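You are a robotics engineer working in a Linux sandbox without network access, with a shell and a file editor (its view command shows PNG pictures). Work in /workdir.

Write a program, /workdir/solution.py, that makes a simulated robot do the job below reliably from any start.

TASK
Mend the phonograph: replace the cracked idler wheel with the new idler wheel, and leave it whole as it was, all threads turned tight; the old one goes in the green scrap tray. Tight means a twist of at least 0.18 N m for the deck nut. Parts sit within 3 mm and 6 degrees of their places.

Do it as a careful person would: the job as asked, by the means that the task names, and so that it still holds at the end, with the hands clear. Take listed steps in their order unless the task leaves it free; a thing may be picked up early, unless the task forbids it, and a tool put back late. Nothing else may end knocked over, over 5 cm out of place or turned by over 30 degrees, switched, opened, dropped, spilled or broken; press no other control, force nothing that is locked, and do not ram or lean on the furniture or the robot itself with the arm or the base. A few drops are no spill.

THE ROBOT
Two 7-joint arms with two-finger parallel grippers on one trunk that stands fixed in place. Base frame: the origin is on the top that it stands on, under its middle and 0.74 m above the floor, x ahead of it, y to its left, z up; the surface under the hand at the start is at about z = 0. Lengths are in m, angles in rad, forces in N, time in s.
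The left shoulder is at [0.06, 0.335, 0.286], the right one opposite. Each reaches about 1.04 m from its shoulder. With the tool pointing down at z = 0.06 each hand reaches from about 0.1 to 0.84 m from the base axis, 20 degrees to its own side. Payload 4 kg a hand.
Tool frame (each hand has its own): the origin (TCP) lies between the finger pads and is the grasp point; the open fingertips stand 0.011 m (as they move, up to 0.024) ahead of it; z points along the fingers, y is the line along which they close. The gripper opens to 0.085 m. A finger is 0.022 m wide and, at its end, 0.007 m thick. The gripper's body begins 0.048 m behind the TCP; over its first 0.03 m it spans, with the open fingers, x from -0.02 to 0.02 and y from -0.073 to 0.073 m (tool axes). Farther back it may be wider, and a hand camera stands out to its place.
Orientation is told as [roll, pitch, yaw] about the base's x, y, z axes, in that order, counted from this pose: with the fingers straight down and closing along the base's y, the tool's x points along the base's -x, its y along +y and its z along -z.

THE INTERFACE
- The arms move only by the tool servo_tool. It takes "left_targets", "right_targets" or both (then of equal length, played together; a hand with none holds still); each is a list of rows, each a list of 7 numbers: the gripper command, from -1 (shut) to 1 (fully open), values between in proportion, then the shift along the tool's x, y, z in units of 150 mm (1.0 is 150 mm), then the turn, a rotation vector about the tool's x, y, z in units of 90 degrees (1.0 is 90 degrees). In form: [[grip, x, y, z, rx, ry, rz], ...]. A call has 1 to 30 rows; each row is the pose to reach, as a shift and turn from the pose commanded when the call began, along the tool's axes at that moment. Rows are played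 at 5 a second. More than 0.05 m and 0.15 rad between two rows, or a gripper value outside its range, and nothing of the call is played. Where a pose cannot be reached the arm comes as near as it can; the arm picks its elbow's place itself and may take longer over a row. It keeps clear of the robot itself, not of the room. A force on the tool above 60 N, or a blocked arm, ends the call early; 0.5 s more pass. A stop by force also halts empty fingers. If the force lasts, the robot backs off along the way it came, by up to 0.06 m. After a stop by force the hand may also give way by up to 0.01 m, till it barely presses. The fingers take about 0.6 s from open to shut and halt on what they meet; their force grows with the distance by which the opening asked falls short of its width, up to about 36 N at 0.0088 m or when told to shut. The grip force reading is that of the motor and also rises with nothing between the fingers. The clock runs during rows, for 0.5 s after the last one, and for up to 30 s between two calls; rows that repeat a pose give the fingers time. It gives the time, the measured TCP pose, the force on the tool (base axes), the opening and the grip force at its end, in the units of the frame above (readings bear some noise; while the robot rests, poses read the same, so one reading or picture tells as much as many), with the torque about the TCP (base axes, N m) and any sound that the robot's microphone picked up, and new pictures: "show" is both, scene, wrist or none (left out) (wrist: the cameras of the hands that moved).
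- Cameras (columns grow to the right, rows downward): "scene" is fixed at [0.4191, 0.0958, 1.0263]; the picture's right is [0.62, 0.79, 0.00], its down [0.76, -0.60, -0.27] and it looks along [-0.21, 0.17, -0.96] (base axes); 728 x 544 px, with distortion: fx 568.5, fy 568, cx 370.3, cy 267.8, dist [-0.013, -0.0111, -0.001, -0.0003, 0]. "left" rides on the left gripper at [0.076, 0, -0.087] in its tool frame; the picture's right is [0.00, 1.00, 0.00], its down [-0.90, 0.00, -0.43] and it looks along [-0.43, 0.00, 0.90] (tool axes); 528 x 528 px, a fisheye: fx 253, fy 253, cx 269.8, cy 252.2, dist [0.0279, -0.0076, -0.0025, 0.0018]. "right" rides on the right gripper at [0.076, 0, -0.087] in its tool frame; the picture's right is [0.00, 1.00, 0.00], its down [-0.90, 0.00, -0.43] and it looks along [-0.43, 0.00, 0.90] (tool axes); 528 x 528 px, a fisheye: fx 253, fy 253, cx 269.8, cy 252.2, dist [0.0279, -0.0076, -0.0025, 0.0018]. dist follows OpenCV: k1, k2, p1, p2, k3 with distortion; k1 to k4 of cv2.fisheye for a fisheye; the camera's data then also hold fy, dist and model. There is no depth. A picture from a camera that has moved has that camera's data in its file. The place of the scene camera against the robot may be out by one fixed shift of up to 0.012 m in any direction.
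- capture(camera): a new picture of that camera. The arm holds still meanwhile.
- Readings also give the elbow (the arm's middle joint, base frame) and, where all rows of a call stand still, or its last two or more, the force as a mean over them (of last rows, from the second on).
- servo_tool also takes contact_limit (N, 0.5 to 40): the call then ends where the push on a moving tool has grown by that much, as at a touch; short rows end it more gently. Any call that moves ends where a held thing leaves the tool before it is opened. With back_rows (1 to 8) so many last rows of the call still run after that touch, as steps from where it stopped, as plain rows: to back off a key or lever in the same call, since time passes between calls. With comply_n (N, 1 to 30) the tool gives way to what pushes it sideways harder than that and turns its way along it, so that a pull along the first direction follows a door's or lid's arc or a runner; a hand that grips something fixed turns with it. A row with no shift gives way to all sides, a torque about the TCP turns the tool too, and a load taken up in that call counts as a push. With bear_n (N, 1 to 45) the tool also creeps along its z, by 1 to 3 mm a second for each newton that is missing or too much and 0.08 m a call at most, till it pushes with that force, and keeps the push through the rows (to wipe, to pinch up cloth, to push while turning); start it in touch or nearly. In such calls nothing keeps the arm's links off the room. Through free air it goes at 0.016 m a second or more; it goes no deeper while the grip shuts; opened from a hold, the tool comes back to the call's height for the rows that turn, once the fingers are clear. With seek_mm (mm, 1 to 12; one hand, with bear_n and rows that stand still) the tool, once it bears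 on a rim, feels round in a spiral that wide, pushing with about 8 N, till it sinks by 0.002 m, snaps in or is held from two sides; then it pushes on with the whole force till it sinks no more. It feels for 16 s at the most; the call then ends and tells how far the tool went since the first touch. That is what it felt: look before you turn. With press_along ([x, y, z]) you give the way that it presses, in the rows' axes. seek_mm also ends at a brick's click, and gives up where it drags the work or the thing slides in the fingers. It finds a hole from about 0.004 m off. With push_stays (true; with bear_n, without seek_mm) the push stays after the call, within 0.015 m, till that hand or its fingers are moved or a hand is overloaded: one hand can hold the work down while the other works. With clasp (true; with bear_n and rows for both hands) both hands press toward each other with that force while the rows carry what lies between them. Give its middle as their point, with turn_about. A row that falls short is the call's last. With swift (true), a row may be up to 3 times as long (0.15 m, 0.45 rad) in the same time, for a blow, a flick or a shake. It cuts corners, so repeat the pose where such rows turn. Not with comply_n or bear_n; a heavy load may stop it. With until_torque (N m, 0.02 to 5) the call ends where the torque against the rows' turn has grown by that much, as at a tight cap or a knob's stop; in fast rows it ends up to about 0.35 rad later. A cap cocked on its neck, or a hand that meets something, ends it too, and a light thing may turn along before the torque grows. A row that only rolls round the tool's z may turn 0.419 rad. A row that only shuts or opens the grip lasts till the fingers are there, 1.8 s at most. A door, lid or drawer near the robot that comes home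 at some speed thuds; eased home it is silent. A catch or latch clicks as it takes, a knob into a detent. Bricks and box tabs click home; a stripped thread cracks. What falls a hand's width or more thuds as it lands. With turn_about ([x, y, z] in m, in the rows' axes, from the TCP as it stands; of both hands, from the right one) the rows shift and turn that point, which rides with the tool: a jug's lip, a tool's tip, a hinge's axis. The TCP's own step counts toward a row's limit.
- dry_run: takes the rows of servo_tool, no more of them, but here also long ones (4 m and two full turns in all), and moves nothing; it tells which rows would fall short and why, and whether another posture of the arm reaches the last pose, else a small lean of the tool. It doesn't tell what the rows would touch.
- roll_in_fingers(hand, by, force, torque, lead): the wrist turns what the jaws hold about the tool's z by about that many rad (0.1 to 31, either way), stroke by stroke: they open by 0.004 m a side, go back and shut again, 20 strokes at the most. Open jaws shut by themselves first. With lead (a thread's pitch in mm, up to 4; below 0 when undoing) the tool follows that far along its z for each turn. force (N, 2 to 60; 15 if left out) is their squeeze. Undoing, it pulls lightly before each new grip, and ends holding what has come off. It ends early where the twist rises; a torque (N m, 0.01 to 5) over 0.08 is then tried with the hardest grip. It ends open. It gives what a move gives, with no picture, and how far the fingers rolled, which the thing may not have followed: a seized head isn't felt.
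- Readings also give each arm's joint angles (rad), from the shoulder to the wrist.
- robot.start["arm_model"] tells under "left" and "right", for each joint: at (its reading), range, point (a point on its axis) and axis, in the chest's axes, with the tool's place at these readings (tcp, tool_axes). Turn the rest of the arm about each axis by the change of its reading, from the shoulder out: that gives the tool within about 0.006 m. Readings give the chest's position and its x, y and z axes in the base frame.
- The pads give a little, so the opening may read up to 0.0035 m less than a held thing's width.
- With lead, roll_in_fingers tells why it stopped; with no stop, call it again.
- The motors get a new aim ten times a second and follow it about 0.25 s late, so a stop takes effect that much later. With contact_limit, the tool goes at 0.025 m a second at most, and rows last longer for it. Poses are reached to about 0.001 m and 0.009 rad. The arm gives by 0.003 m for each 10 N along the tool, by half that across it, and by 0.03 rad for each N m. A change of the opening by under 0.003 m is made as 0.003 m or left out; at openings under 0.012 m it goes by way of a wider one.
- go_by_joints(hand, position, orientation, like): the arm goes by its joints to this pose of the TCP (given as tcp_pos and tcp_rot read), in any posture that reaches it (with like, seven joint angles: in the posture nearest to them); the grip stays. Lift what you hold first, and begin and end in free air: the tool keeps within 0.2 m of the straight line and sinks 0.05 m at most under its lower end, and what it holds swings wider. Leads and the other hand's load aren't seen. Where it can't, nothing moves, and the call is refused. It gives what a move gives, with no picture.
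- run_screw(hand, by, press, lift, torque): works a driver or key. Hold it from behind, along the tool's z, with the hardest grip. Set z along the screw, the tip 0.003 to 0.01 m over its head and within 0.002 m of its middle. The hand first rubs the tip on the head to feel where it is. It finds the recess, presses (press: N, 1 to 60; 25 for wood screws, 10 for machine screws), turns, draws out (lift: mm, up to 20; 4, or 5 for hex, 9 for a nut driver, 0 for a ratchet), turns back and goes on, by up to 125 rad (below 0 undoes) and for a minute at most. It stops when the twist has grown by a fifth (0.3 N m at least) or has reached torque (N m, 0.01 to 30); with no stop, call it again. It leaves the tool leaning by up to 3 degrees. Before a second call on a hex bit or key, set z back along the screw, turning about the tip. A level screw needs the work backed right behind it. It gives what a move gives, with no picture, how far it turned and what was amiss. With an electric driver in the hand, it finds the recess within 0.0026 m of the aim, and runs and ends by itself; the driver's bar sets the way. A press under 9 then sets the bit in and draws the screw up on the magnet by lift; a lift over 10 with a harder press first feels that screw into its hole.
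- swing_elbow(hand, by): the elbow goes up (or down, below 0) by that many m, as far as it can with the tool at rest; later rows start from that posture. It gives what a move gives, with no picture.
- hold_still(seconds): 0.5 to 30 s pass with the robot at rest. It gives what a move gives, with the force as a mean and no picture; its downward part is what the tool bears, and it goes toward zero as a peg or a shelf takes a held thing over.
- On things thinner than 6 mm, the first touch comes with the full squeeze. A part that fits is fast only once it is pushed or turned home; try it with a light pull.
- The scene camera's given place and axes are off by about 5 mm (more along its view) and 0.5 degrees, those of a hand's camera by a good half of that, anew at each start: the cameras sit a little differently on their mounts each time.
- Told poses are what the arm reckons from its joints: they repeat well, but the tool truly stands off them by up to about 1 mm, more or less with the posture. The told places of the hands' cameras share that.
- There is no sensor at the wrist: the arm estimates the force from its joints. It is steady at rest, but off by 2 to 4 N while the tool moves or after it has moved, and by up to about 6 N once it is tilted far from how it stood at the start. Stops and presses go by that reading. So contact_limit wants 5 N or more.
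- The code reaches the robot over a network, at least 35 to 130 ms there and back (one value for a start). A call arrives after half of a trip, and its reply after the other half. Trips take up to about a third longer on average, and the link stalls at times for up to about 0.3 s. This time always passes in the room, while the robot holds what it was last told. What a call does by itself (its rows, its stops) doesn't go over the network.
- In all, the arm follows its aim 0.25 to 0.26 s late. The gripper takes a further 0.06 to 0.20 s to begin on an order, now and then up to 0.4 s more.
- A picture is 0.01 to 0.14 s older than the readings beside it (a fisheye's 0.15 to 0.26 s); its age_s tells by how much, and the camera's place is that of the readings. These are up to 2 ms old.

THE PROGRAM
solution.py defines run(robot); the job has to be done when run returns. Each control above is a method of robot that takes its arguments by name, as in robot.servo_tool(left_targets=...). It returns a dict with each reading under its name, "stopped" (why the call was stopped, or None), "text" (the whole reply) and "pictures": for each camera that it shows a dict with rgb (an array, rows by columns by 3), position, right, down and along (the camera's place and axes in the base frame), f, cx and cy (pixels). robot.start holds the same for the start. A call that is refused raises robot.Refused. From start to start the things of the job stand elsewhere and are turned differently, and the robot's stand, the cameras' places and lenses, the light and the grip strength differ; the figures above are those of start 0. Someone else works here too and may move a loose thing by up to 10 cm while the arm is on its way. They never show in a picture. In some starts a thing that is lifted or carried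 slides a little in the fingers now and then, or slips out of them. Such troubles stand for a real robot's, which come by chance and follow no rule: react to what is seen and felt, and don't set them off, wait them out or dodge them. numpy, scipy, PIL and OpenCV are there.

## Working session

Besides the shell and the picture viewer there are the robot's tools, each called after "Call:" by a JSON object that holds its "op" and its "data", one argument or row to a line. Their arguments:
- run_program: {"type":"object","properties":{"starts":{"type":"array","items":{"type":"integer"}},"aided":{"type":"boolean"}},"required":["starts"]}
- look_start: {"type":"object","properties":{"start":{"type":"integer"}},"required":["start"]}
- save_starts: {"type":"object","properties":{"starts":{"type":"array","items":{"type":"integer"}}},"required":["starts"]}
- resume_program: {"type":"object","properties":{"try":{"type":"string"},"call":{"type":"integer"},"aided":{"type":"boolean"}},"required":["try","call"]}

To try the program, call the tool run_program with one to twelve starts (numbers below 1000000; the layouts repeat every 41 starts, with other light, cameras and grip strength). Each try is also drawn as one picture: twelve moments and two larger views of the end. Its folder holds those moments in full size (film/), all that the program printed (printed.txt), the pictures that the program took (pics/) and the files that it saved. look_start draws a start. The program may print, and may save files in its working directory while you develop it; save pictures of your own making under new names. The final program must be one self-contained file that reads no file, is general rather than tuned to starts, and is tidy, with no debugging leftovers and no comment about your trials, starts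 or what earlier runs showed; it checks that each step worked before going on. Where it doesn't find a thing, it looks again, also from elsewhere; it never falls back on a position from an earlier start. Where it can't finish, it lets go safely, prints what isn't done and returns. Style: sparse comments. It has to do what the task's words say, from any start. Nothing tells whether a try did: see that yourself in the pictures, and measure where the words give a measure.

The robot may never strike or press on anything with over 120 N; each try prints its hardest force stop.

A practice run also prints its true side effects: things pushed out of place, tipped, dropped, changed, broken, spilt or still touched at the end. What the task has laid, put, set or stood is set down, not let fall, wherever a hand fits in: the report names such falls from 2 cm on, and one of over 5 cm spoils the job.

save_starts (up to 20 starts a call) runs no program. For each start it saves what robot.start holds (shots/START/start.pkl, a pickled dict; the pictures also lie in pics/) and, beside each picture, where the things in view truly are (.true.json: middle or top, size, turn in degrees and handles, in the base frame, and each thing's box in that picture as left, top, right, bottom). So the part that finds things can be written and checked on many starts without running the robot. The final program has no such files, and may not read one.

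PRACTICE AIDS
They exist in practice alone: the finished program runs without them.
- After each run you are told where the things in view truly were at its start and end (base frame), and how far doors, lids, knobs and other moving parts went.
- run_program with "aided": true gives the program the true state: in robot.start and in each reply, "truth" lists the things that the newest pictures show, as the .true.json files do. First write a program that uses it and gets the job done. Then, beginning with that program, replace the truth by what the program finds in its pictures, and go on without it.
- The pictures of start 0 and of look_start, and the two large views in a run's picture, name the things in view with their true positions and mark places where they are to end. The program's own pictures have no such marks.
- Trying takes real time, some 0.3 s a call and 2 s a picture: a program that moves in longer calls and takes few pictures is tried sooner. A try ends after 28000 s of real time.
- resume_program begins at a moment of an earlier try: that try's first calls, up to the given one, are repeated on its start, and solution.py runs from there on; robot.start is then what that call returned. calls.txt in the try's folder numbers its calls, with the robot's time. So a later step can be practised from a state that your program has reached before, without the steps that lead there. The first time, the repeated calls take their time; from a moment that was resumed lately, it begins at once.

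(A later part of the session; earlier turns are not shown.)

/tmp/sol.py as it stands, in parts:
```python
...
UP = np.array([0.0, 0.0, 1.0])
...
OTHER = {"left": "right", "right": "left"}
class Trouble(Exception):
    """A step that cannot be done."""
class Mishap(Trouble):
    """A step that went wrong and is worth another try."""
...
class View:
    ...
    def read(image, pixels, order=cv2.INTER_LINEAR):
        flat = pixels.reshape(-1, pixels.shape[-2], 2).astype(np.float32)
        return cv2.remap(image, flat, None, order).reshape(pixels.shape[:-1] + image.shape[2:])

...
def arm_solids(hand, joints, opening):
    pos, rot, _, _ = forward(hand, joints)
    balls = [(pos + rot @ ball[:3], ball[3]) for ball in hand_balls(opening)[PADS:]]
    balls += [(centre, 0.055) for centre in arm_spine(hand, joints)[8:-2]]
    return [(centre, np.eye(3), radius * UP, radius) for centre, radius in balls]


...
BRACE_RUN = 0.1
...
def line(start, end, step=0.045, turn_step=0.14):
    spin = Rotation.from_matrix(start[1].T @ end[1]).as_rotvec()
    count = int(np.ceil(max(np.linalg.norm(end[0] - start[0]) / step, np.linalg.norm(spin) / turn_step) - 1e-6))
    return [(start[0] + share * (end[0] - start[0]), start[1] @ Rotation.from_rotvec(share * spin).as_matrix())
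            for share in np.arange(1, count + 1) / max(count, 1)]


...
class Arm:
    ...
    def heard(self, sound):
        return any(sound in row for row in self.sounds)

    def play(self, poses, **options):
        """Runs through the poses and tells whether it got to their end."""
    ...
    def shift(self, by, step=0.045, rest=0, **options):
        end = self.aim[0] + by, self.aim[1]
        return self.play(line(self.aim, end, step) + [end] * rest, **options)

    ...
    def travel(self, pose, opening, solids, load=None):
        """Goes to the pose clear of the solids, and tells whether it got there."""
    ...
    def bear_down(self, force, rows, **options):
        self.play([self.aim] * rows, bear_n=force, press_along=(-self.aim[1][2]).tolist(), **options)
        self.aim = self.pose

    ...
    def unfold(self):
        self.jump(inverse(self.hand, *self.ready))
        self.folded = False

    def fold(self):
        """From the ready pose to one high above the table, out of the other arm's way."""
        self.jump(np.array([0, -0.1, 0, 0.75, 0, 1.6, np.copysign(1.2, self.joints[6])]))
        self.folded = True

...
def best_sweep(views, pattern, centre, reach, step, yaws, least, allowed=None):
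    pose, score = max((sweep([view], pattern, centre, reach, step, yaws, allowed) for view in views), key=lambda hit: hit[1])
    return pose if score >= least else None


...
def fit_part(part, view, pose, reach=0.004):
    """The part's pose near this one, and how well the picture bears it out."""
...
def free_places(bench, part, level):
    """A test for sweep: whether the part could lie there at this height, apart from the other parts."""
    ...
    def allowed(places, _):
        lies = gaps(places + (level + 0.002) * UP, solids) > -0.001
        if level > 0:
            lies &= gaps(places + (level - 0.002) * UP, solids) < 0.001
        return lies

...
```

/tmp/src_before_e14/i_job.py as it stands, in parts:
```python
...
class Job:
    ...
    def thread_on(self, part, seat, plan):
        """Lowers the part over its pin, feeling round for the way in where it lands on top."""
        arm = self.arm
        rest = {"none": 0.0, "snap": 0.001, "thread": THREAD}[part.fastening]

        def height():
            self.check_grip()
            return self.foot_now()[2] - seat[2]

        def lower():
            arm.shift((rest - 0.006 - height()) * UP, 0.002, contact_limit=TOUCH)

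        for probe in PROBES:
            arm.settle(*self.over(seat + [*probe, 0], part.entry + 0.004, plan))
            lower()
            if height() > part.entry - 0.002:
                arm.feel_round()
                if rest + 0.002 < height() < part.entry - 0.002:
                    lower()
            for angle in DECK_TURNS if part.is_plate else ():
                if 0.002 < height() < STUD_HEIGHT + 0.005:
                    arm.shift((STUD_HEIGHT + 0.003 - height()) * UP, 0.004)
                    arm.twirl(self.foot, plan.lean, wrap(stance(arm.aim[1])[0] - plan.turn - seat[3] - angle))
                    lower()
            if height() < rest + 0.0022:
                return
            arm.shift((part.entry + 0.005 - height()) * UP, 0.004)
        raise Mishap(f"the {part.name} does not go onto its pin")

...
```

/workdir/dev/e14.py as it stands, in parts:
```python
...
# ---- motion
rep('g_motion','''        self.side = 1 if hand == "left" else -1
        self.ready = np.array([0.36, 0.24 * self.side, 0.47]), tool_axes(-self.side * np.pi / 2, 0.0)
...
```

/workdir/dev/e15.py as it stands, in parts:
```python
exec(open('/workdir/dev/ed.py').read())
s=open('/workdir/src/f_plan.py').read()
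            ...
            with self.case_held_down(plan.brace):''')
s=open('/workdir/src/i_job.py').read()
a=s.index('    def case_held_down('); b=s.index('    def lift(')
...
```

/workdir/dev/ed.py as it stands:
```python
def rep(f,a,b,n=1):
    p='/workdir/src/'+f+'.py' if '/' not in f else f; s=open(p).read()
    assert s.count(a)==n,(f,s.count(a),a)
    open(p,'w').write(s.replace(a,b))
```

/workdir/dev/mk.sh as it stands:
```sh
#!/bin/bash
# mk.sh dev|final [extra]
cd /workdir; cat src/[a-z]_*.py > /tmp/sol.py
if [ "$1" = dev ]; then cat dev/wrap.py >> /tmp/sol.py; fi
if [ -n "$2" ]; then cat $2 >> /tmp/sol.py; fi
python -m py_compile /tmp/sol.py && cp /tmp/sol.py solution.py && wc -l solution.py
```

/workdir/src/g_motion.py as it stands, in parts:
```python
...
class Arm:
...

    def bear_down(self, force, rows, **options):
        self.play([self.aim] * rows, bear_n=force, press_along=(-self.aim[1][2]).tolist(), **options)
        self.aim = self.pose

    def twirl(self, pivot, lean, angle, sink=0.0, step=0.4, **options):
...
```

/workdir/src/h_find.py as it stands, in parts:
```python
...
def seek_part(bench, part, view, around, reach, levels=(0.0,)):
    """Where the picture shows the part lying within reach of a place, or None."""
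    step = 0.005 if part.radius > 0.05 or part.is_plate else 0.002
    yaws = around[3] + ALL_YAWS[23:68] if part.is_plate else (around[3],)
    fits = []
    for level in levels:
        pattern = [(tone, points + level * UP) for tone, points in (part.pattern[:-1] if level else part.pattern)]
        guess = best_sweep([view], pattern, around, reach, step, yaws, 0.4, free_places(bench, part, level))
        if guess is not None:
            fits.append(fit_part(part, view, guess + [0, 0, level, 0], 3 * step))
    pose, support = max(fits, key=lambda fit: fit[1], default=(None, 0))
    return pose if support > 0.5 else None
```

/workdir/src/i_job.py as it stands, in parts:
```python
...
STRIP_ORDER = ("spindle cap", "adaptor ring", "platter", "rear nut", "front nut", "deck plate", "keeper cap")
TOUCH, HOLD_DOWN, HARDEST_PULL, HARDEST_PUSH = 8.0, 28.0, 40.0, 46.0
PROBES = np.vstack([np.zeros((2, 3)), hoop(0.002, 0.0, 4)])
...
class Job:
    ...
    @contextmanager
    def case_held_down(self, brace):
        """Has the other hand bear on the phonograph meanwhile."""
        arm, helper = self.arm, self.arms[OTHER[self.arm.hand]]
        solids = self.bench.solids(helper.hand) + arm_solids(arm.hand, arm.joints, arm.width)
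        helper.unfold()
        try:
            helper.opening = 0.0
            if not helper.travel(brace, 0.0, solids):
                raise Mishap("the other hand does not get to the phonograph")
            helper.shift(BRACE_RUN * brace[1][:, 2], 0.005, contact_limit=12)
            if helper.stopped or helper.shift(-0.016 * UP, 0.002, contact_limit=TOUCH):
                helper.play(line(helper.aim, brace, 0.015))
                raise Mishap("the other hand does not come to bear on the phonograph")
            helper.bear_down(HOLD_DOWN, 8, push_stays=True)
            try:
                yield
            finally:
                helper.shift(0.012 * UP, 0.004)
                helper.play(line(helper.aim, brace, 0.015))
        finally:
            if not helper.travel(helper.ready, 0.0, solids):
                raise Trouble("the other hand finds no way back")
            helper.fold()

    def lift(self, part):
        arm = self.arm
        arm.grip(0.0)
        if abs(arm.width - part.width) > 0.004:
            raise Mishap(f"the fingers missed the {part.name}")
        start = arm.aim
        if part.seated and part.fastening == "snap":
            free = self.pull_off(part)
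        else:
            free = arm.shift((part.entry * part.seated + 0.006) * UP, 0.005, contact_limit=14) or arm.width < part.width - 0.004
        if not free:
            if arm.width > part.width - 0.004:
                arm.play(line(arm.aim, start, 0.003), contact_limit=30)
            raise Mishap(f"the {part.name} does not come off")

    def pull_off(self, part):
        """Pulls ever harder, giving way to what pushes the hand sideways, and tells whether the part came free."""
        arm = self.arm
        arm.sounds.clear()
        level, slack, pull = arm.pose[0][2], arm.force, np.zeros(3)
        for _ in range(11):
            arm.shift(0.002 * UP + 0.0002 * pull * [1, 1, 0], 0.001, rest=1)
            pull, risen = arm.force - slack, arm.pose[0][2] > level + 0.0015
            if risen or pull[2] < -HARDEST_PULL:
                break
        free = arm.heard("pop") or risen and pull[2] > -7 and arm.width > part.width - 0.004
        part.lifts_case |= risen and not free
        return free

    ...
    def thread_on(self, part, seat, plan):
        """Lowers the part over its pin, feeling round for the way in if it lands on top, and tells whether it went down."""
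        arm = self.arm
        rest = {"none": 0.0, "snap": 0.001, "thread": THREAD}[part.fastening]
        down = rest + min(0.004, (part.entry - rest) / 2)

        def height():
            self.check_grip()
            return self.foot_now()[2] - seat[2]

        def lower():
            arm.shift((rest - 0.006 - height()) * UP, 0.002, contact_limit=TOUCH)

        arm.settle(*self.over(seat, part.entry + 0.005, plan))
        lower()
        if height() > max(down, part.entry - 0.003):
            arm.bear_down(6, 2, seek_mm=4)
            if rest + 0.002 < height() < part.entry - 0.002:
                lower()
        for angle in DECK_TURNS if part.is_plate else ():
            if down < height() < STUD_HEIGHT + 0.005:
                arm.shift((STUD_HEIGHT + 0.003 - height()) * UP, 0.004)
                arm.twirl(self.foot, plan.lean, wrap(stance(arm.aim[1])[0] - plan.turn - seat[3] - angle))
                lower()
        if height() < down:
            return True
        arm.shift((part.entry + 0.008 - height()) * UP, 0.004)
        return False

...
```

```bash
cd /workdir; cat > dev/e16.py <<'E'
exec(open('/workdir/dev/ed.py').read())
rep('g_motion','''    def bear_down(self, force, rows, **options):
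        self.play([self.aim] * rows, bear_n=force, press_along=(-self.aim[1][2]).tolist(), **options)
        self.aim = self.pose
''','''    def build_up(self, step, count):
        """Aims higher or lower step by step, giving way to what pushes the hand sideways; yields the upward force on it."""
        slack, push = self.force, np.zeros(3)
        for _ in range(count):
            self.shift(step * UP + 0.0002 * push * [1, 1, 0], 0.001, rest=1)
            push = self.force - slack
            yield push[2]

    def feel_round(self):
        """Bears down lightly and circles till what the hand holds sinks."""
        self.play([self.aim] * 2, bear_n=6, seek_mm=4, press_along=(-self.aim[1][2]).tolist())
        self.aim = self.pose
''')
rep('i_job','arm.bear_down(6, 2, seek_mm=4)','arm.feel_round()')
s=open('/workdir/src/i_job.py').read()
a=s.index('    def case_held_down('); b=s.index('    def lift(')
s=s[:a]+'''    def case_held_down(self, brace):
        """Has the other hand bear on the phonograph meanwhile."""
        arm, helper = self.arm, self.arms[OTHER[self.arm.hand]]
        solids = self.bench.solids(helper.hand) + arm_solids(arm.hand, arm.joints, arm.width)
        hover = brace[0] + BRACE_RUN * brace[1][:, 2], brace[1]
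        helper.unfold()
        helper.opening, way_back = 0.0, []
        try:
            if not helper.travel(brace, 0.0, solids):
                raise Mishap("the other hand does not get to the phonograph")
            way_back = [hover, brace]
            if not helper.play(line(helper.aim, hover, 0.005), contact_limit=12):
                raise Mishap("the other hand meets something")
            helper.shift(-0.016 * UP, 0.002, contact_limit=TOUCH)
            if not any(push > HOLD_DOWN for push in helper.build_up(-0.003, 12)):
                raise Mishap("the other hand does not bear on the phonograph")
            yield
        finally:
            for pose in way_back:
                helper.play(line(helper.aim, pose, 0.008))
            if not helper.travel(helper.ready, 0.0, solids):
                raise Trouble("the other hand finds no way back")
            helper.fold()

'''+s[b:]
a=s.index('        level, slack, pull ='); b=s.index('        part.lifts_case |=')
s=s[:a]+'''        level = arm.pose[0][2]
        for push in arm.build_up(0.002, 11):
            risen = arm.pose[0][2] > level + 0.0015
            if risen or push < -HARDEST_PULL:
                break
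        free = arm.heard("pop") or risen and push > -7 and arm.width > part.width - 0.004
'''+s[b:]
s=s.replace('''"""Pulls ever harder, giving way to what pushes the hand sideways, and tells whether the part came free."""''','''"""Pulls ever harder and tells whether the part came free; notes it if the case rises with it."""''')
s=s.replace("8.0, 28.0, 40.0, 46.0","8.0, 25.0, 40.0, 46.0")
open('/workdir/src/i_job.py','w').write(s)
rep('h_find','''        guess = best_sweep([view], pattern, around, reach, step, yaws, 0.4, free_places(bench, part, level))
        if guess is not None:
            fits.append(fit_part(part, view, guess + [0, 0, level, 0], 3 * step))
''','''        allowed = free_places(bench, part, level)
        guess = best_sweep([view], pattern, around, reach, step, yaws, 0.4, allowed)
        if guess is not None:
            pose, support = fit_part(part, view, guess + [0, 0, level, 0], min(4 * step, 0.015))
            fits.append((pose, support * allowed(pose[:3] * [1, 1, 0], 0)))
''')
E
python dev/e16.py; dev/mk.sh dev
```

```text
1780 solution.py
```

Call:
{"op": "run_program", "data": {
  "starts": [19,2,8,13,14,15,18,20,22,24,25,28],
  "aided": true
}}

```text
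start 19: the program ran to its end; ended at 1050 s after 526 calls; force stops 0; side effects: none; picture: runs/022_start19/film.png
truly, at the start (base frame, m): phonograph case middle [0.411, 0.155, 0.053], turned 147.0 degrees; new idler wheel middle [0.637, 0.104, 0.009], turned 49.0 degrees; deck plate middle [0.429, 0.137, 0.064], turned 147.0 degrees; turntable platter middle [0.429, 0.137, 0.079], turned 147.0 degrees; singles adaptor ring middle [0.429, 0.137, 0.086], turned 147.0 degrees; deck nut middle [0.461, 0.026, 0.067], turned 147.0 degrees; deck nut middle [0.397, 0.249, 0.067], turned 147.0 degrees; spindle cap middle [0.429, 0.137, 0.104], turned 147.0 degrees; green scrap tray top [0.151, 0.045, 0.004], turned 36.0 degrees; leaflet middle [0.416, -0.201, 0.133], turned 175.0 degrees; scrap tray middle [0.151, 0.045, 0.011], turned -144.0 degrees
truly, at the end (base frame, m): phonograph case middle [0.411, 0.156, 0.053], turned 147.0 degrees; deck plate middle [0.43, 0.139, 0.064], turned 147.0 degrees; turntable platter middle [0.43, 0.139, 0.079], turned 147.0 degrees; singles adaptor ring middle [0.43, 0.139, 0.086], turned 147.0 degrees; deck nut middle [0.461, 0.027, 0.067], turned -51.0 degrees; deck nut middle [0.398, 0.251, 0.066], turned -106.0 degrees; spindle cap middle [0.43, 0.139, 0.104], turned 147.0 degrees; cracked idler wheel middle [0.15, 0.045, 0.013], turned 65.0 degrees; green scrap tray top [0.151, 0.045, 0.004], turned 36.0 degrees
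[185] Trying again: the keeper cap does not come off.
[456] Trying again: the platter is not where it was.
end 1050.2 s 526 calls, cpu 22

start 2: the program ran to its end; ended at 918 s after 451 calls; force stops 0; side effects: none; picture: runs/022_start2/film.png
truly, at the start (base frame, m): phonograph case middle [0.452, -0.014, 0.053], turned 131.0 degrees; new idler wheel middle [0.647, 0.211, 0.009], turned -133.0 degrees; deck plate middle [0.465, -0.036, 0.064], turned 131.0 degrees; turntable platter middle [0.465, -0.036, 0.079], turned 131.0 degrees; singles adaptor ring middle [0.465, -0.036, 0.086], turned 131.0 degrees; deck nut middle [0.464, -0.152, 0.067], turned 131.0 degrees; deck nut middle [0.466, 0.08, 0.067], turned 131.0 degrees; spindle cap middle [0.465, -0.036, 0.104], turned 131.0 degrees; green scrap tray top [0.201, 0.061, 0.004], turned 10.0 degrees; leaflet middle [0.443, -0.335, 0.133], turned 174.0 degrees; scrap tray middle [0.201, 0.061, 0.011], turned -170.0 degrees
truly, at the end (base frame, m): phonograph case middle [0.452, -0.014, 0.053], turned 131.0 degrees; new idler wheel middle [0.43, 0.004, 0.034], turned -167.0 degrees; deck plate middle [0.466, -0.036, 0.064], turned 131.0 degrees; turntable platter middle [0.465, -0.036, 0.079], turned 130.0 degrees; singles adaptor ring middle [0.466, -0.036, 0.086], turned 130.0 degrees; deck nut middle [0.463, -0.153, 0.066], turned -76.0 degrees; deck nut middle [0.466, 0.08, 0.067], turned -95.0 degrees; spindle cap middle [0.465, -0.037, 0.104], turned 131.0 degrees; cracked idler wheel middle [0.199, 0.062, 0.013], turned 104.0 degrees; green scrap tray top [0.2, 0.061, 0.004], turned 10.0 degrees; leaflet middle [0.443, -0.335, 0.133], turned 174.0 degrees
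end 918.4 s 451 calls, cpu 19

start 8: the program ran to its end; ended at 934 s after 464 calls; force stops 0; side effects: none; picture: runs/022_start8/film.png
truly, at the start (base frame, m): phonograph case middle [0.495, 0.187, 0.053], turned 179.0 degrees; new idler wheel middle [0.635, 0.022, 0.009], turned -144.0 degrees; deck plate middle [0.52, 0.182, 0.064], turned 179.0 degrees; turntable platter middle [0.52, 0.182, 0.079], turned 179.0 degrees; singles adaptor ring middle [0.52, 0.182, 0.086], turned 179.0 degrees; deck nut middle [0.605, 0.103, 0.067], turned 179.0 degrees; deck nut middle [0.434, 0.26, 0.067], turned 179.0 degrees; spindle cap middle [0.52, 0.182, 0.104], turned 179.0 degrees; green scrap tray top [0.235, 0.271, 0.004], turned -10.0 degrees; leaflet middle [0.309, -0.173, 0.133], turned 179.0 degrees; scrap tray middle [0.235, 0.271, 0.011], turned 170.0 degrees
truly, at the end (base frame, m): phonograph case middle [0.494, 0.187, 0.053], turned 179.0 degrees; deck plate middle [0.52, 0.182, 0.064], turned 179.0 degrees; turntable platter middle [0.519, 0.182, 0.079], turned 178.0 degrees; singles adaptor ring middle [0.519, 0.182, 0.086], turned 178.0 degrees; deck nut middle [0.604, 0.103, 0.067], turned -28.0 degrees; deck nut middle [0.434, 0.261, 0.066], turned -26.0 degrees; spindle cap middle [0.519, 0.182, 0.104], turned 179.0 degrees; cracked idler wheel middle [0.236, 0.271, 0.013], turned -144.0 degrees; green scrap tray top [0.235, 0.271, 0.004], turned -10.0 degrees
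[54] Trying again: the adaptor ring is no longer in the hand.
[397] Trying again: the platter is not where it was.
end 933.7 s 464 calls, cpu 20

start 13: the program ran to its end; ended at 908 s after 442 calls; force stops 0; side effects: none; picture: runs/022_start13/film.png
truly, at the start (base frame, m): phonograph case middle [0.464, 0.048, 0.053], turned 155.0 degrees; new idler wheel middle [0.705, -0.024, 0.009], turned 27.0 degrees; deck plate middle [0.485, 0.033, 0.064], turned 155.0 degrees; turntable platter middle [0.485, 0.033, 0.079], turned 155.0 degrees; singles adaptor ring middle [0.485, 0.033, 0.086], turned 155.0 degrees; deck nut middle [0.531, -0.074, 0.067], turned 155.0 degrees; deck nut middle [0.439, 0.139, 0.067], turned 155.0 degrees; spindle cap middle [0.485, 0.033, 0.104], turned 155.0 degrees; green scrap tray top [0.163, 0.078, 0.004], turned -20.0 degrees; leaflet middle [0.365, -0.364, 0.133], turned 173.0 degrees; scrap tray middle [0.163, 0.078, 0.011], turned 160.0 degrees
truly, at the end (base frame, m): phonograph case middle [0.464, 0.047, 0.053], turned 155.0 degrees; deck plate middle [0.485, 0.032, 0.064], turned 155.0 degrees; turntable platter middle [0.484, 0.032, 0.079], turned 155.0 degrees; singles adaptor ring middle [0.484, 0.032, 0.086], turned 155.0 degrees; deck nut middle [0.531, -0.074, 0.066], turned -50.0 degrees; deck nut middle [0.438, 0.139, 0.066], turned -51.0 degrees; spindle cap middle [0.485, 0.032, 0.104], turned 155.0 degrees; cracked idler wheel middle [0.16, 0.078, 0.013], turned 117.0 degrees; green scrap tray top [0.163, 0.078, 0.004], turned -20.0 degrees
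end 907.6 s 442 calls, cpu 19

start 14: the program ran to its end; ended at 920 s after 444 calls; force stops 0; side effects: none; picture: runs/022_start14/film.png
truly, at the start (base frame, m): phonograph case middle [0.431, 0.158, 0.053], turned 153.0 degrees; new idler wheel middle [0.68, 0.041, 0.009], turned -121.0 degrees; deck plate middle [0.451, 0.142, 0.064], turned 153.0 degrees; turntable platter middle [0.451, 0.142, 0.079], turned 153.0 degrees; singles adaptor ring middle [0.451, 0.142, 0.086], turned 153.0 degrees; deck nut middle [0.494, 0.034, 0.067], turned 153.0 degrees; deck nut middle [0.408, 0.25, 0.067], turned 153.0 degrees; spindle cap middle [0.451, 0.142, 0.104], turned 153.0 degrees; green scrap tray top [0.179, -0.065, 0.004], turned 25.0 degrees; scrap tray middle [0.179, -0.065, 0.011], turned -155.0 degrees; leaflet middle [0.418, -0.332, 0.133], turned 166.0 degrees
truly, at the end (base frame, m): phonograph case middle [0.432, 0.159, 0.053], turned 153.0 degrees; deck plate middle [0.453, 0.142, 0.064], turned 153.0 degrees; turntable platter middle [0.452, 0.143, 0.079], turned 153.0 degrees; singles adaptor ring middle [0.452, 0.143, 0.086], turned 126.0 degrees; deck nut middle [0.495, 0.035, 0.067], turned -39.0 degrees; deck nut middle [0.409, 0.251, 0.066], turned -39.0 degrees; spindle cap middle [0.452, 0.143, 0.104], turned 152.0 degrees; cracked idler wheel middle [0.179, -0.066, 0.013], turned 99.0 degrees; green scrap tray top [0.179, -0.065, 0.004], turned 25.0 degrees
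end 920.0 s 444 calls, cpu 18

start 15: the program ran to its end; ended at 946 s after 457 calls; force stops 0; side effects: none; picture: runs/022_start15/film.png
truly, at the start (base frame, m): phonograph case middle [0.351, 0.073, 0.053], turned -178.0 degrees; new idler wheel middle [0.615, 0.064, 0.009], turned -166.0 degrees; deck plate middle [0.376, 0.069, 0.064], turned -178.0 degrees; turntable platter middle [0.376, 0.069, 0.079], turned -178.0 degrees; singles adaptor ring middle [0.376, 0.069, 0.086], turned -178.0 degrees; deck nut middle [0.465, -0.005, 0.067], turned -178.0 degrees; deck nut middle [0.287, 0.143, 0.067], turned -178.0 degrees; spindle cap middle [0.376, 0.069, 0.104], turned -178.0 degrees; green scrap tray top [0.128, 0.034, 0.004], turned 4.0 degrees; leaflet middle [0.4, -0.24, 0.133], turned 162.0 degrees
truly, at the end (base frame, m): phonograph case middle [0.35, 0.072, 0.053], turned -178.0 degrees; deck plate middle [0.376, 0.068, 0.064], turned -178.0 degrees; turntable platter middle [0.376, 0.068, 0.079], turned -179.0 degrees; singles adaptor ring middle [0.376, 0.068, 0.086], turned -178.0 degrees; deck nut middle [0.465, -0.006, 0.067], turned -45.0 degrees; deck nut middle [0.286, 0.142, 0.067], turned 7.0 degrees; spindle cap middle [0.375, 0.068, 0.104], turned -179.0 degrees; cracked idler wheel middle [0.128, 0.034, 0.013], turned 86.0 degrees; green scrap tray top [0.128, 0.034, 0.004], turned 4.0 degrees
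[146] Trying again: the front nut is no longer in the hand.
end 945.9 s 457 calls, cpu 20

start 18: the program ran to its end; ended at 887 s after 440 calls; force stops 0; side effects: none; picture: runs/022_start18/film.png
truly, at the start (base frame, m): phonograph case middle [0.446, 0.045, 0.053], turned -152.0 degrees; new idler wheel middle [0.672, 0.06, 0.009], turned 95.0 degrees; deck plate middle [0.471, 0.052, 0.064], turned -152.0 degrees; turntable platter middle [0.471, 0.052, 0.079], turned -152.0 degrees; singles adaptor ring middle [0.471, 0.052, 0.086], turned -152.0 degrees; deck nut middle [0.584, 0.025, 0.067], turned -152.0 degrees; deck nut middle [0.358, 0.08, 0.067], turned -152.0 degrees; spindle cap middle [0.471, 0.052, 0.104], turned -152.0 degrees; green scrap tray top [0.174, 0.09, 0.004], turned -19.0 degrees; leaflet middle [0.511, -0.312, 0.133], turned 177.0 degrees; scrap tray middle [0.174, 0.09, 0.011], turned 161.0 degrees
truly, at the end (base frame, m): phonograph case middle [0.446, 0.046, 0.053], turned -152.0 degrees; deck plate middle [0.471, 0.052, 0.064], turned -152.0 degrees; turntable platter middle [0.471, 0.053, 0.079], turned -152.0 degrees; singles adaptor ring middle [0.471, 0.053, 0.086], turned -153.0 degrees; deck nut middle [0.583, 0.026, 0.067], turned 11.0 degrees; deck nut middle [0.358, 0.08, 0.066], turned 1.0 degrees; spindle cap middle [0.471, 0.053, 0.104], turned -153.0 degrees; cracked idler wheel middle [0.174, 0.091, 0.013], turned 147.0 degrees; green scrap tray top [0.174, 0.09, 0.004], turned -19.0 degrees
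end 886.8 s 440 calls, cpu 19

start 20: the program ran to its end; ended at 981 s after 487 calls; force stops 0; side effects: none; picture: runs/022_start20/film.png
truly, at the start (base frame, m): phonograph case middle [0.438, 0.091, 0.053], turned -175.0 degrees; new idler wheel middle [0.458, -0.103, 0.009], turned 82.0 degrees; deck plate middle [0.464, 0.088, 0.064], turned -175.0 degrees; turntable platter middle [0.464, 0.088, 0.079], turned -175.0 degrees; singles adaptor ring middle [0.464, 0.088, 0.086], turned -175.0 degrees; deck nut middle [0.557, 0.019, 0.067], turned -175.0 degrees; deck nut middle [0.371, 0.158, 0.067], turned -175.0 degrees; spindle cap middle [0.464, 0.088, 0.104], turned -175.0 degrees; green scrap tray top [0.146, 0.048, 0.004], turned 27.0 degrees; leaflet middle [0.405, -0.288, 0.133], turned 171.0 degrees
truly, at the end (base frame, m): phonograph case middle [0.438, 0.09, 0.053], turned -175.0 degrees; deck plate middle [0.463, 0.088, 0.064], turned -175.0 degrees; turntable platter middle [0.463, 0.088, 0.079], turned -175.0 degrees; singles adaptor ring middle [0.463, 0.088, 0.086], turned -175.0 degrees; deck nut middle [0.557, 0.019, 0.067], turned -13.0 degrees; deck nut middle [0.37, 0.157, 0.067], turned -58.0 degrees; spindle cap middle [0.463, 0.088, 0.104], turned -175.0 degrees; cracked idler wheel middle [0.146, 0.049, 0.013], turned 113.0 degrees; green scrap tray top [0.146, 0.048, 0.004], turned 27.0 degrees
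[180] Trying again: the keeper cap does not come off.
end 981.0 s 487 calls, cpu 22

start 22: the program ran to its end; ended at 969 s after 464 calls; force stops 0; side effects: none; picture: runs/022_start22/film.png
truly, at the start (base frame, m): phonograph case middle [0.293, -0.179, 0.053], turned -79.0 degrees; new idler wheel middle [0.266, 0.045, 0.009], turned 132.0 degrees; deck plate middle [0.293, -0.154, 0.064], turned -79.0 degrees; turntable platter middle [0.293, -0.154, 0.079], turned -79.0 degrees; singles adaptor ring middle [0.293, -0.154, 0.086], turned -79.0 degrees; deck nut middle [0.352, -0.053, 0.067], turned -79.0 degrees; deck nut middle [0.235, -0.254, 0.067], turned -79.0 degrees; spindle cap middle [0.293, -0.154, 0.104], turned -79.0 degrees; green scrap tray top [0.304, -0.429, 0.004], turned 95.0 degrees; parts bin middle [0.53, -0.75, 0.063], turned -90.0 degrees; scrap tray middle [0.304, -0.429, 0.011], turned -85.0 degrees; leaflet middle [0.599, -0.333, 0.133], turned -84.0 degrees
truly, at the end (base frame, m): phonograph case middle [0.294, -0.179, 0.053], turned -79.0 degrees; deck plate middle [0.294, -0.153, 0.064], turned -79.0 degrees; turntable platter middle [0.294, -0.154, 0.079], turned -79.0 degrees; singles adaptor ring middle [0.294, -0.154, 0.086], turned -79.0 degrees; deck nut middle [0.353, -0.054, 0.067], turned 46.0 degrees; deck nut middle [0.235, -0.254, 0.066], turned 74.0 degrees; spindle cap middle [0.294, -0.154, 0.104], turned -78.0 degrees; cracked idler wheel middle [0.306, -0.429, 0.013], turned -161.0 degrees; green scrap tray top [0.304, -0.429, 0.004], turned 95.0 degrees
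[340] Trying again: the rear nut had to be sought.
end 968.8 s 464 calls, cpu 21

start 24: the program ran to its end; ended at 889 s after 445 calls; force stops 0; side effects: none; picture: runs/022_start24/film.png
truly, at the start (base frame, m): phonograph case middle [0.457, -0.081, 0.053], turned 173.0 degrees; new idler wheel middle [0.614, 0.118, 0.009], turned -154.0 degrees; deck plate middle [0.481, -0.089, 0.064], turned 173.0 degrees; turntable platter middle [0.481, -0.089, 0.079], turned 173.0 degrees; singles adaptor ring middle [0.481, -0.089, 0.086], turned 173.0 degrees; deck nut middle [0.558, -0.176, 0.067], turned 173.0 degrees; deck nut middle [0.404, -0.002, 0.067], turned 173.0 degrees; spindle cap middle [0.481, -0.089, 0.104], turned 173.0 degrees; green scrap tray top [0.405, 0.139, 0.004], turned 62.0 degrees; leaflet middle [0.439, -0.333, 0.133], turned -176.0 degrees; scrap tray middle [0.405, 0.139, 0.011], turned -118.0 degrees
truly, at the end (base frame, m): phonograph case middle [0.456, -0.082, 0.053], turned 173.0 degrees; new idler wheel middle [0.428, -0.083, 0.034], turned -176.0 degrees; deck plate middle [0.481, -0.09, 0.064], turned 173.0 degrees; turntable platter middle [0.481, -0.09, 0.079], turned 173.0 degrees; singles adaptor ring middle [0.48, -0.09, 0.086], turned 173.0 degrees; idler keeper cap middle [0.428, -0.083, 0.049], turned 171.0 degrees; deck nut middle [0.558, -0.177, 0.066], turned -34.0 degrees; deck nut middle [0.404, -0.002, 0.066], turned -42.0 degrees; spindle cap middle [0.481, -0.09, 0.104], turned 173.0 degrees; cracked idler wheel middle [0.405, 0.14, 0.013], turned -169.0 degrees; green scrap tray top [0.405, 0.139, 0.004], turned 62.0 degrees; leaflet middle [0.439, -0.333, 0.133], turned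 -176.0 degrees
end 888.8 s 445 calls, cpu 18

start 25: the program ran to its end; ended at 946 s after 451 calls; force stops 0; side effects: none; picture: runs/022_start25/film.png
truly, at the start (base frame, m): phonograph case middle [0.341, -0.04, 0.053], turned -178.0 degrees; new idler wheel middle [0.583, -0.022, 0.009], turned 51.0 degrees; deck plate middle [0.366, -0.044, 0.064], turned -178.0 degrees; turntable platter middle [0.366, -0.044, 0.079], turned -178.0 degrees; singles adaptor ring middle [0.366, -0.044, 0.086], turned -178.0 degrees; deck nut middle [0.456, -0.118, 0.067], turned -178.0 degrees; deck nut middle [0.277, 0.03, 0.067], turned -178.0 degrees; spindle cap middle [0.366, -0.044, 0.104], turned -178.0 degrees; green scrap tray top [0.116, 0.133, 0.004], turned -1.0 degrees; leaflet middle [0.404, -0.321, 0.133], turned 178.0 degrees
truly, at the end (base frame, m): phonograph case middle [0.341, -0.041, 0.053], turned -178.0 degrees; deck plate middle [0.366, -0.045, 0.064], turned -179.0 degrees; turntable platter middle [0.366, -0.045, 0.079], turned -179.0 degrees; singles adaptor ring middle [0.366, -0.045, 0.086], turned 162.0 degrees; deck nut middle [0.455, -0.119, 0.067], turned -9.0 degrees; deck nut middle [0.277, 0.03, 0.067], turned -15.0 degrees; spindle cap middle [0.366, -0.045, 0.104], turned -178.0 degrees; cracked idler wheel middle [0.114, 0.132, 0.013], turned -134.0 degrees; green scrap tray top [0.116, 0.133, 0.004], turned -1.0 degrees
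[250] Trying again: the deck plate is not where it was.
end 946.4 s 451 calls, cpu 19

start 28: the program ran to its end; ended at 933 s after 472 calls; force stops 0; side effects: none; picture: runs/022_start28/film.png
truly, at the start (base frame, m): phonograph case middle [0.441, 0.076, 0.053], turned 158.0 degrees; new idler wheel middle [0.714, 0.198, 0.009], turned -67.0 degrees; deck plate middle [0.462, 0.062, 0.064], turned 158.0 degrees; turntable platter middle [0.462, 0.062, 0.079], turned 158.0 degrees; singles adaptor ring middle [0.462, 0.062, 0.086], turned 158.0 degrees; deck nut middle [0.514, -0.042, 0.067], turned 158.0 degrees; deck nut middle [0.411, 0.166, 0.067], turned 158.0 degrees; spindle cap middle [0.462, 0.062, 0.104], turned 158.0 degrees; green scrap tray top [0.175, 0.033, 0.004], turned 4.0 degrees; leaflet middle [0.378, -0.246, 0.133], turned 173.0 degrees
truly, at the end (base frame, m): phonograph case middle [0.441, 0.076, 0.053], turned 158.0 degrees; deck plate middle [0.463, 0.061, 0.064], turned 158.0 degrees; turntable platter middle [0.462, 0.062, 0.079], turned 157.0 degrees; singles adaptor ring middle [0.463, 0.061, 0.086], turned 158.0 degrees; deck nut middle [0.514, -0.042, 0.067], turned -45.0 degrees; deck nut middle [0.41, 0.166, 0.067], turned -42.0 degrees; spindle cap middle [0.462, 0.062, 0.104], turned 159.0 degrees; cracked idler wheel middle [0.174, 0.032, 0.013], turned 114.0 degrees; green scrap tray top [0.175, 0.033, 0.004], turned 4.0 degrees; leaflet middle [0.378, -0.246, 0.133], turned 173.0 degrees
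[407] Trying again: the platter is not where it was.
end 933.2 s 472 calls, cpu 19
```

```bash
cd /workdir; for s in 14 25; do echo == $s; grep -n "PLAN adaptor" runs/022_start$s/log.txt | cut -c1-100; awk '/PLAN adaptor ring seat/{p=1} /DONE adaptor ring seat/{p=0} p' runs/022_start$s/log.txt | grep -v "settle\|sweep" | sed -E 's/ gf [0-9.]+ q3,7 [-0-9.]+ [-0-9.]+//; s/, /,/g' | cut -c1-230; done; grep -c "feel_round" runs/02[12]_*/log.txt | tr '\n' ' '; echo; grep -h "on pin" runs/02[12]_*/log.txt | awk '{n=$3" "$4; sub(/.*foot-seat \[/,""); sub(/\].*/,""); split($0,a," "); z[n]=z[n]" "a[3]} END{for(k in z) print k,z[k]}'
```

```text
== 14
65:## PLAN adaptor ring table -> table left lean 0 turn 15 [ 0.29  0.02  0.   -4.09]
480:## PLAN adaptor ring seat -> seat left lean 0 turn 15 [0.45 0.14 0.08 2.67]
## PLAN adaptor ring seat -> seat left lean 0 turn 15 [0.45 0.14 0.08 2.67]
398 853.6 take/go/travel l 11 [0.287,0.0225,0.0772] [0.002,0.0,2.459] F [-0.8,0.2,-0.4] Tz -0.11 w 0.0521 
399 853.6 take/sight_part/look
   fit adaptor ring moved [-0.1 -0.3  0. ] 0.0 sup 0.91 est-true [ 1.1 -0.7  0. ] yaw 0.7 tilt 0
405 861.2 take/seize/shift l 5 [0.2871,0.022,0.0259] [0.002,-0.001,2.459] F [-1.4,1.7,-0.1] Tz -0.03 w 0.0521 
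406 862.4 take/lift/grip l 1 [0.2871,0.022,0.0259] [0.002,0.0,2.459] F [-1.3,1.7,0.3] Tz -0.02 w 0.0369 
407 863.5 take/lift/shift l 2 [0.2869,0.0223,0.0317] [0.002,0.0,2.459] F [-1.1,0.3,-0.4] Tz 0.0 w 0.0369 
408 866.3 fit/go/travel l 11 [0.4547,0.1418,0.1536] [0.0,-0.004,2.936] F [-0.6,-0.2,-0.4] Tz -0.14 w 0.0369 
409 866.3 fit/look
   fit adaptor ring moved [-0.1 -0.5 -0.5] 0.0 sup 1.0 est-true [ 1.3 -0.6 -0.8] yaw 0.2 tilt 0
   held est-true [ 1.4 -0.1 -0.3] yaw -153.0 tilt 0 toolx [ 0.98 -0.2 ]
   refine 1 moved [-0.7  0.5  0. ] -0.03 sup 0.73 
413 873.8 fit/thread_on/shift l 15 [0.4527,0.1425,0.1039] [0.0,-0.004,2.934] F [-0.4,-0.2,-0.7] Tz -0.03 w 0.0369 stopped in row 15 (left hand): the force on the tool changed by as much as was asked; the commanded pose now lies on
   on pin adaptor ring foot-seat [-0.9  0.1  0. ] case-true [0.4 0.5]
414 874.8 fit/let_go/grip l 1 [0.4528,0.1425,0.1038] [0.0,-0.004,2.934] F [-0.3,-0.5,-1.2] Tz -0.02 w 0.0521 
415 876.2 fit/let_go/shift l 2 [0.453,0.1425,0.128] [0.0,-0.002,2.934] F [-0.1,1.5,-1.4] Tz -0.18 w 0.0521 
== 25
67:## PLAN adaptor ring table -> table left lean 0 turn 315 [ 0.41  0.29  0.   -8.76]
495:## PLAN adaptor ring seat -> seat left lean 0 turn 315 [ 0.37 -0.05  0.08 -3.12]
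## PLAN adaptor ring seat -> seat left lean 0 turn 315 [ 0.37 -0.05  0.08 -3.12]
407 883.1 take/go/travel l 15 [0.4137,0.2861,0.0763] [-0.005,0.0,3.014] F [1.8,-0.5,1.5] Tz 0.12 w 0.0522 
408 883.1 take/sight_part/look
   fit adaptor ring moved [ 0.  -0.1  0. ] 0.0 sup 1.0 est-true [ 0.3 -0.6  0. ] yaw 0.8 tilt 0
414 890.1 take/seize/shift l 5 [0.4134,0.2849,0.0256] [-0.005,0.0,3.014] F [1.1,0.7,1.9] Tz 0.21 w 0.0522 
415 891.6 take/lift/grip l 1 [0.4136,0.2848,0.0258] [-0.004,0.0,3.014] F [1.2,0.7,2.1] Tz 0.2 w 0.0367 
416 892.6 take/lift/shift l 2 [0.4134,0.2852,0.0324] [-0.005,0.0,3.014] F [1.1,1.0,0.1] Tz -0.01 w 0.0367 
417 896.2 fit/go/travel l 15 [0.3659,-0.046,0.1538] [0.005,-0.002,2.377] F [0.8,0.2,0.9] Tz 0.06 w 0.0367 
418 896.2 fit/look
   fit adaptor ring moved [-0.2 -0.1 -0.7] 0.0 sup 0.98 est-true [ 0.4 -1.   0.5] yaw 0.2 tilt 1
   held est-true [ 0.6 -0.9  1.2] yaw 179.0 tilt 1 toolx [ 0.72 -0.69]
   refine 1 moved [0.1 0.  0. ] 0.1 sup 0.88 
421 902.4 fit/thread_on/shift l 15 [0.3664,-0.0456,0.1041] [0.002,0.0,2.379] F [1.4,-0.7,1.2] Tz 0.15 w 0.0367 stopped in row 15 (left hand): the force on the tool changed by as much as was asked; the commanded pose now lies on th
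   on pin adaptor ring foot-seat [-0.1  0.   0.5] case-true [ 0.3 -0.5]
422 903.3 fit/let_go/grip l 1 [0.3664,-0.0456,0.104] [0.002,0.0,2.379] F [1.6,-0.7,0.9] Tz 0.15 w 0.0522 
423 904.3 fit/let_go/shift l 2 [0.3666,-0.0458,0.1282] [0.002,0.0,2.379] F [0.8,-0.2,1.8] Tz -0.11 w 0.0522 
runs/021_start1/log.txt:0 runs/021_start10/log.txt:0 runs/021_start11/log.txt:0 runs/021_start16/log.txt:0 runs/021_start19/log.txt:0 runs/021_start21/log.txt:0 runs/021_start27/log.txt:0 runs/021_start29/log.txt:0 runs/021_start34/log.txt:0 runs/021_start40/log.txt:0 runs/021_start5/log.txt:0 runs/021_start7/log.txt:0 runs/022_start13/log.txt:0 runs/022_start14/log.txt:1 runs/022_start15/log.txt:1 runs/022_start18/log.txt:2 runs/022_start19/log.txt:0 runs/022_start2/log.txt:1 runs/022_start20/log.txt:0 runs/022_start22/log.txt:1 runs/022_start24/log.txt:0 runs/022_start25/log.txt:0 runs/022_start28/log.txt:1 runs/022_start8/log.txt:1 
deck plate  0.5 1. 0.4 -0.2 0.5 0.1 0.2 0.1 0.5 0. 0.2 0. 0.4 0.4 0.2 -0.1 0.2 0.3 0.6 -0. 0.7 1.3 0.1 -2.1
new wheel  0.2 32.1 0. -0.3 -0. 0. 0.1 0.2 -0.3 0.2 0.2 -0.6 -0.4 0. 0.6 -0.1 1. 0.5 -0.3 0.2 0.2 0. 0.2 -0. 0.6
rear nut  6.4 6.2 6.1 5.7 5.8 6.8 5.9 6.1 5.6 6.1 5.8 5.7 5.8 6.1 5.9 5.2 5.8 6. 5.9 5.6 5.6 6. 5.3 6.
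front nut  5.6 6.2 7.1 5.5 7.4 6.4 5.5 5.7 6. 5.9 4.9 5. 6.6 6.5 6. 6.6 6.3 5.8 6.6 6. 6.1 5.9 6.1 6.1
adaptor ring  -2. 0.3 -2.4 -3. 0.1 -0.1 0.3 0.3 0.5 -0.1 0.1 0.6 0.1 0. 0.3 0.9 0.1 0.2 0.1 0.2 0.2 0.5 0.2 -0.
keeper cap  1.9 0.9 1. 1.4 0.7 1.7 0.8 0.2 0.9 1.2 0.9 1.1 0.8 1.2 1. 0.6 0.8 1.1 1.4 0.9 1.2 1.8 0.7 1.1
spindle cap  1.5 1.4 2. 1.5 1.7 1.9 2.1 1.5 1.8 2.3 2.2 1.7 1.9 2.9 1.7 2.1 1.9 1.7 2.4 1.5 1.3 1.9 2.2 1.7
platter foot-seat  0.3 -0.5 0.1 2.4 0.4 0.5 1. 0.2 -0.2 0.2 -0.5 -0.2 -0.1 0.5 -0.1 1.3 1.6 -0.5 0.8 0.1 0.1 0. 0.3 0.
```

```bash
cd /workdir; ls; ls src dev; wc src/*; cat dev/mk.sh
```

```text
dev
lay.py
pics
runs
shots
solution.py
src
start0
tab.py
dev:
base.py
e1.py
e10.py
e11.py
e12.py
e13.py
e14.py
e15.py
e16.py
e2.py
e3.py
e4.py
e5.py
e6.py
e7.py
e8.py
e9.py
ed.py
fa.sh
fl.sh
g.sh
ins.py
k1.py
k2.py
k3.py
k4.py
k5.py
k6.py
kin.py
lib.py
m3.pkl
map0.pkl
map1.pkl
map10.pkl
map11.pkl
map12.pkl
map13.pkl
map14.pkl
map15.pkl
map16.pkl
map17.pkl
map18.pkl
map19.pkl
map2.pkl
map20.pkl
map21.pkl
map22.pkl
map23.pkl
map24.pkl
map25.pkl
map26.pkl
map27.pkl
map28.pkl
map29.pkl
map3.pkl
map30.pkl
map31.pkl
map32.pkl
map33.pkl
map34.pkl
map35.pkl
map36.pkl
map37.pkl
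map38.pkl
map39.pkl
map4.pkl
map40.pkl
map5.pkl
map6.pkl
map7.pkl
map8.pkl
map9.pkl
mk.sh
mounts.pkl
p1.py
p2.py
pr.py
pull.py
q1.py
q2.py
q3.py
q4.py
q5.py
q6.py
q7.py
reg.py
remap.py
res.py
t1.py
t2.py
t3.py
t4.py
t5.py
t6.py
t7.py
t8.py
tq.py
v1.py
v2.py
v3.py
v4.py
v5.py
v6.py
v7.py
vis.py
world.py
wrap.py
x_seek.py
x_torque.py

src:
a_head.py
b_arm.py
c_vision.py
d_things.py
e_bench.py
f_plan.py
g_motion.py
h_find.py
i_job.py
   62   250  1759 src/a_head.py
   57   368  2487 src/b_arm.py
  247  1560 12403 src/c_vision.py
  120   652  5635 src/d_things.py
  200  1318 10401 src/e_bench.py
  244  1816 13862 src/f_plan.py
  141   744  6697 src/g_motion.py
   81   462  3478 src/h_find.py
  557  2768 25780 src/i_job.py
 1709  9938 82502 total
#!/bin/bash
# mk.sh dev|final [extra]
cd /workdir; cat src/[a-z]_*.py > /tmp/sol.py
if [ "$1" = dev ]; then cat dev/wrap.py >> /tmp/sol.py; fi
if [ -n "$2" ]; then cat $2 >> /tmp/sol.py; fi
python -m py_compile /tmp/sol.py && cp /tmp/sol.py solution.py && wc -l solution.py
```

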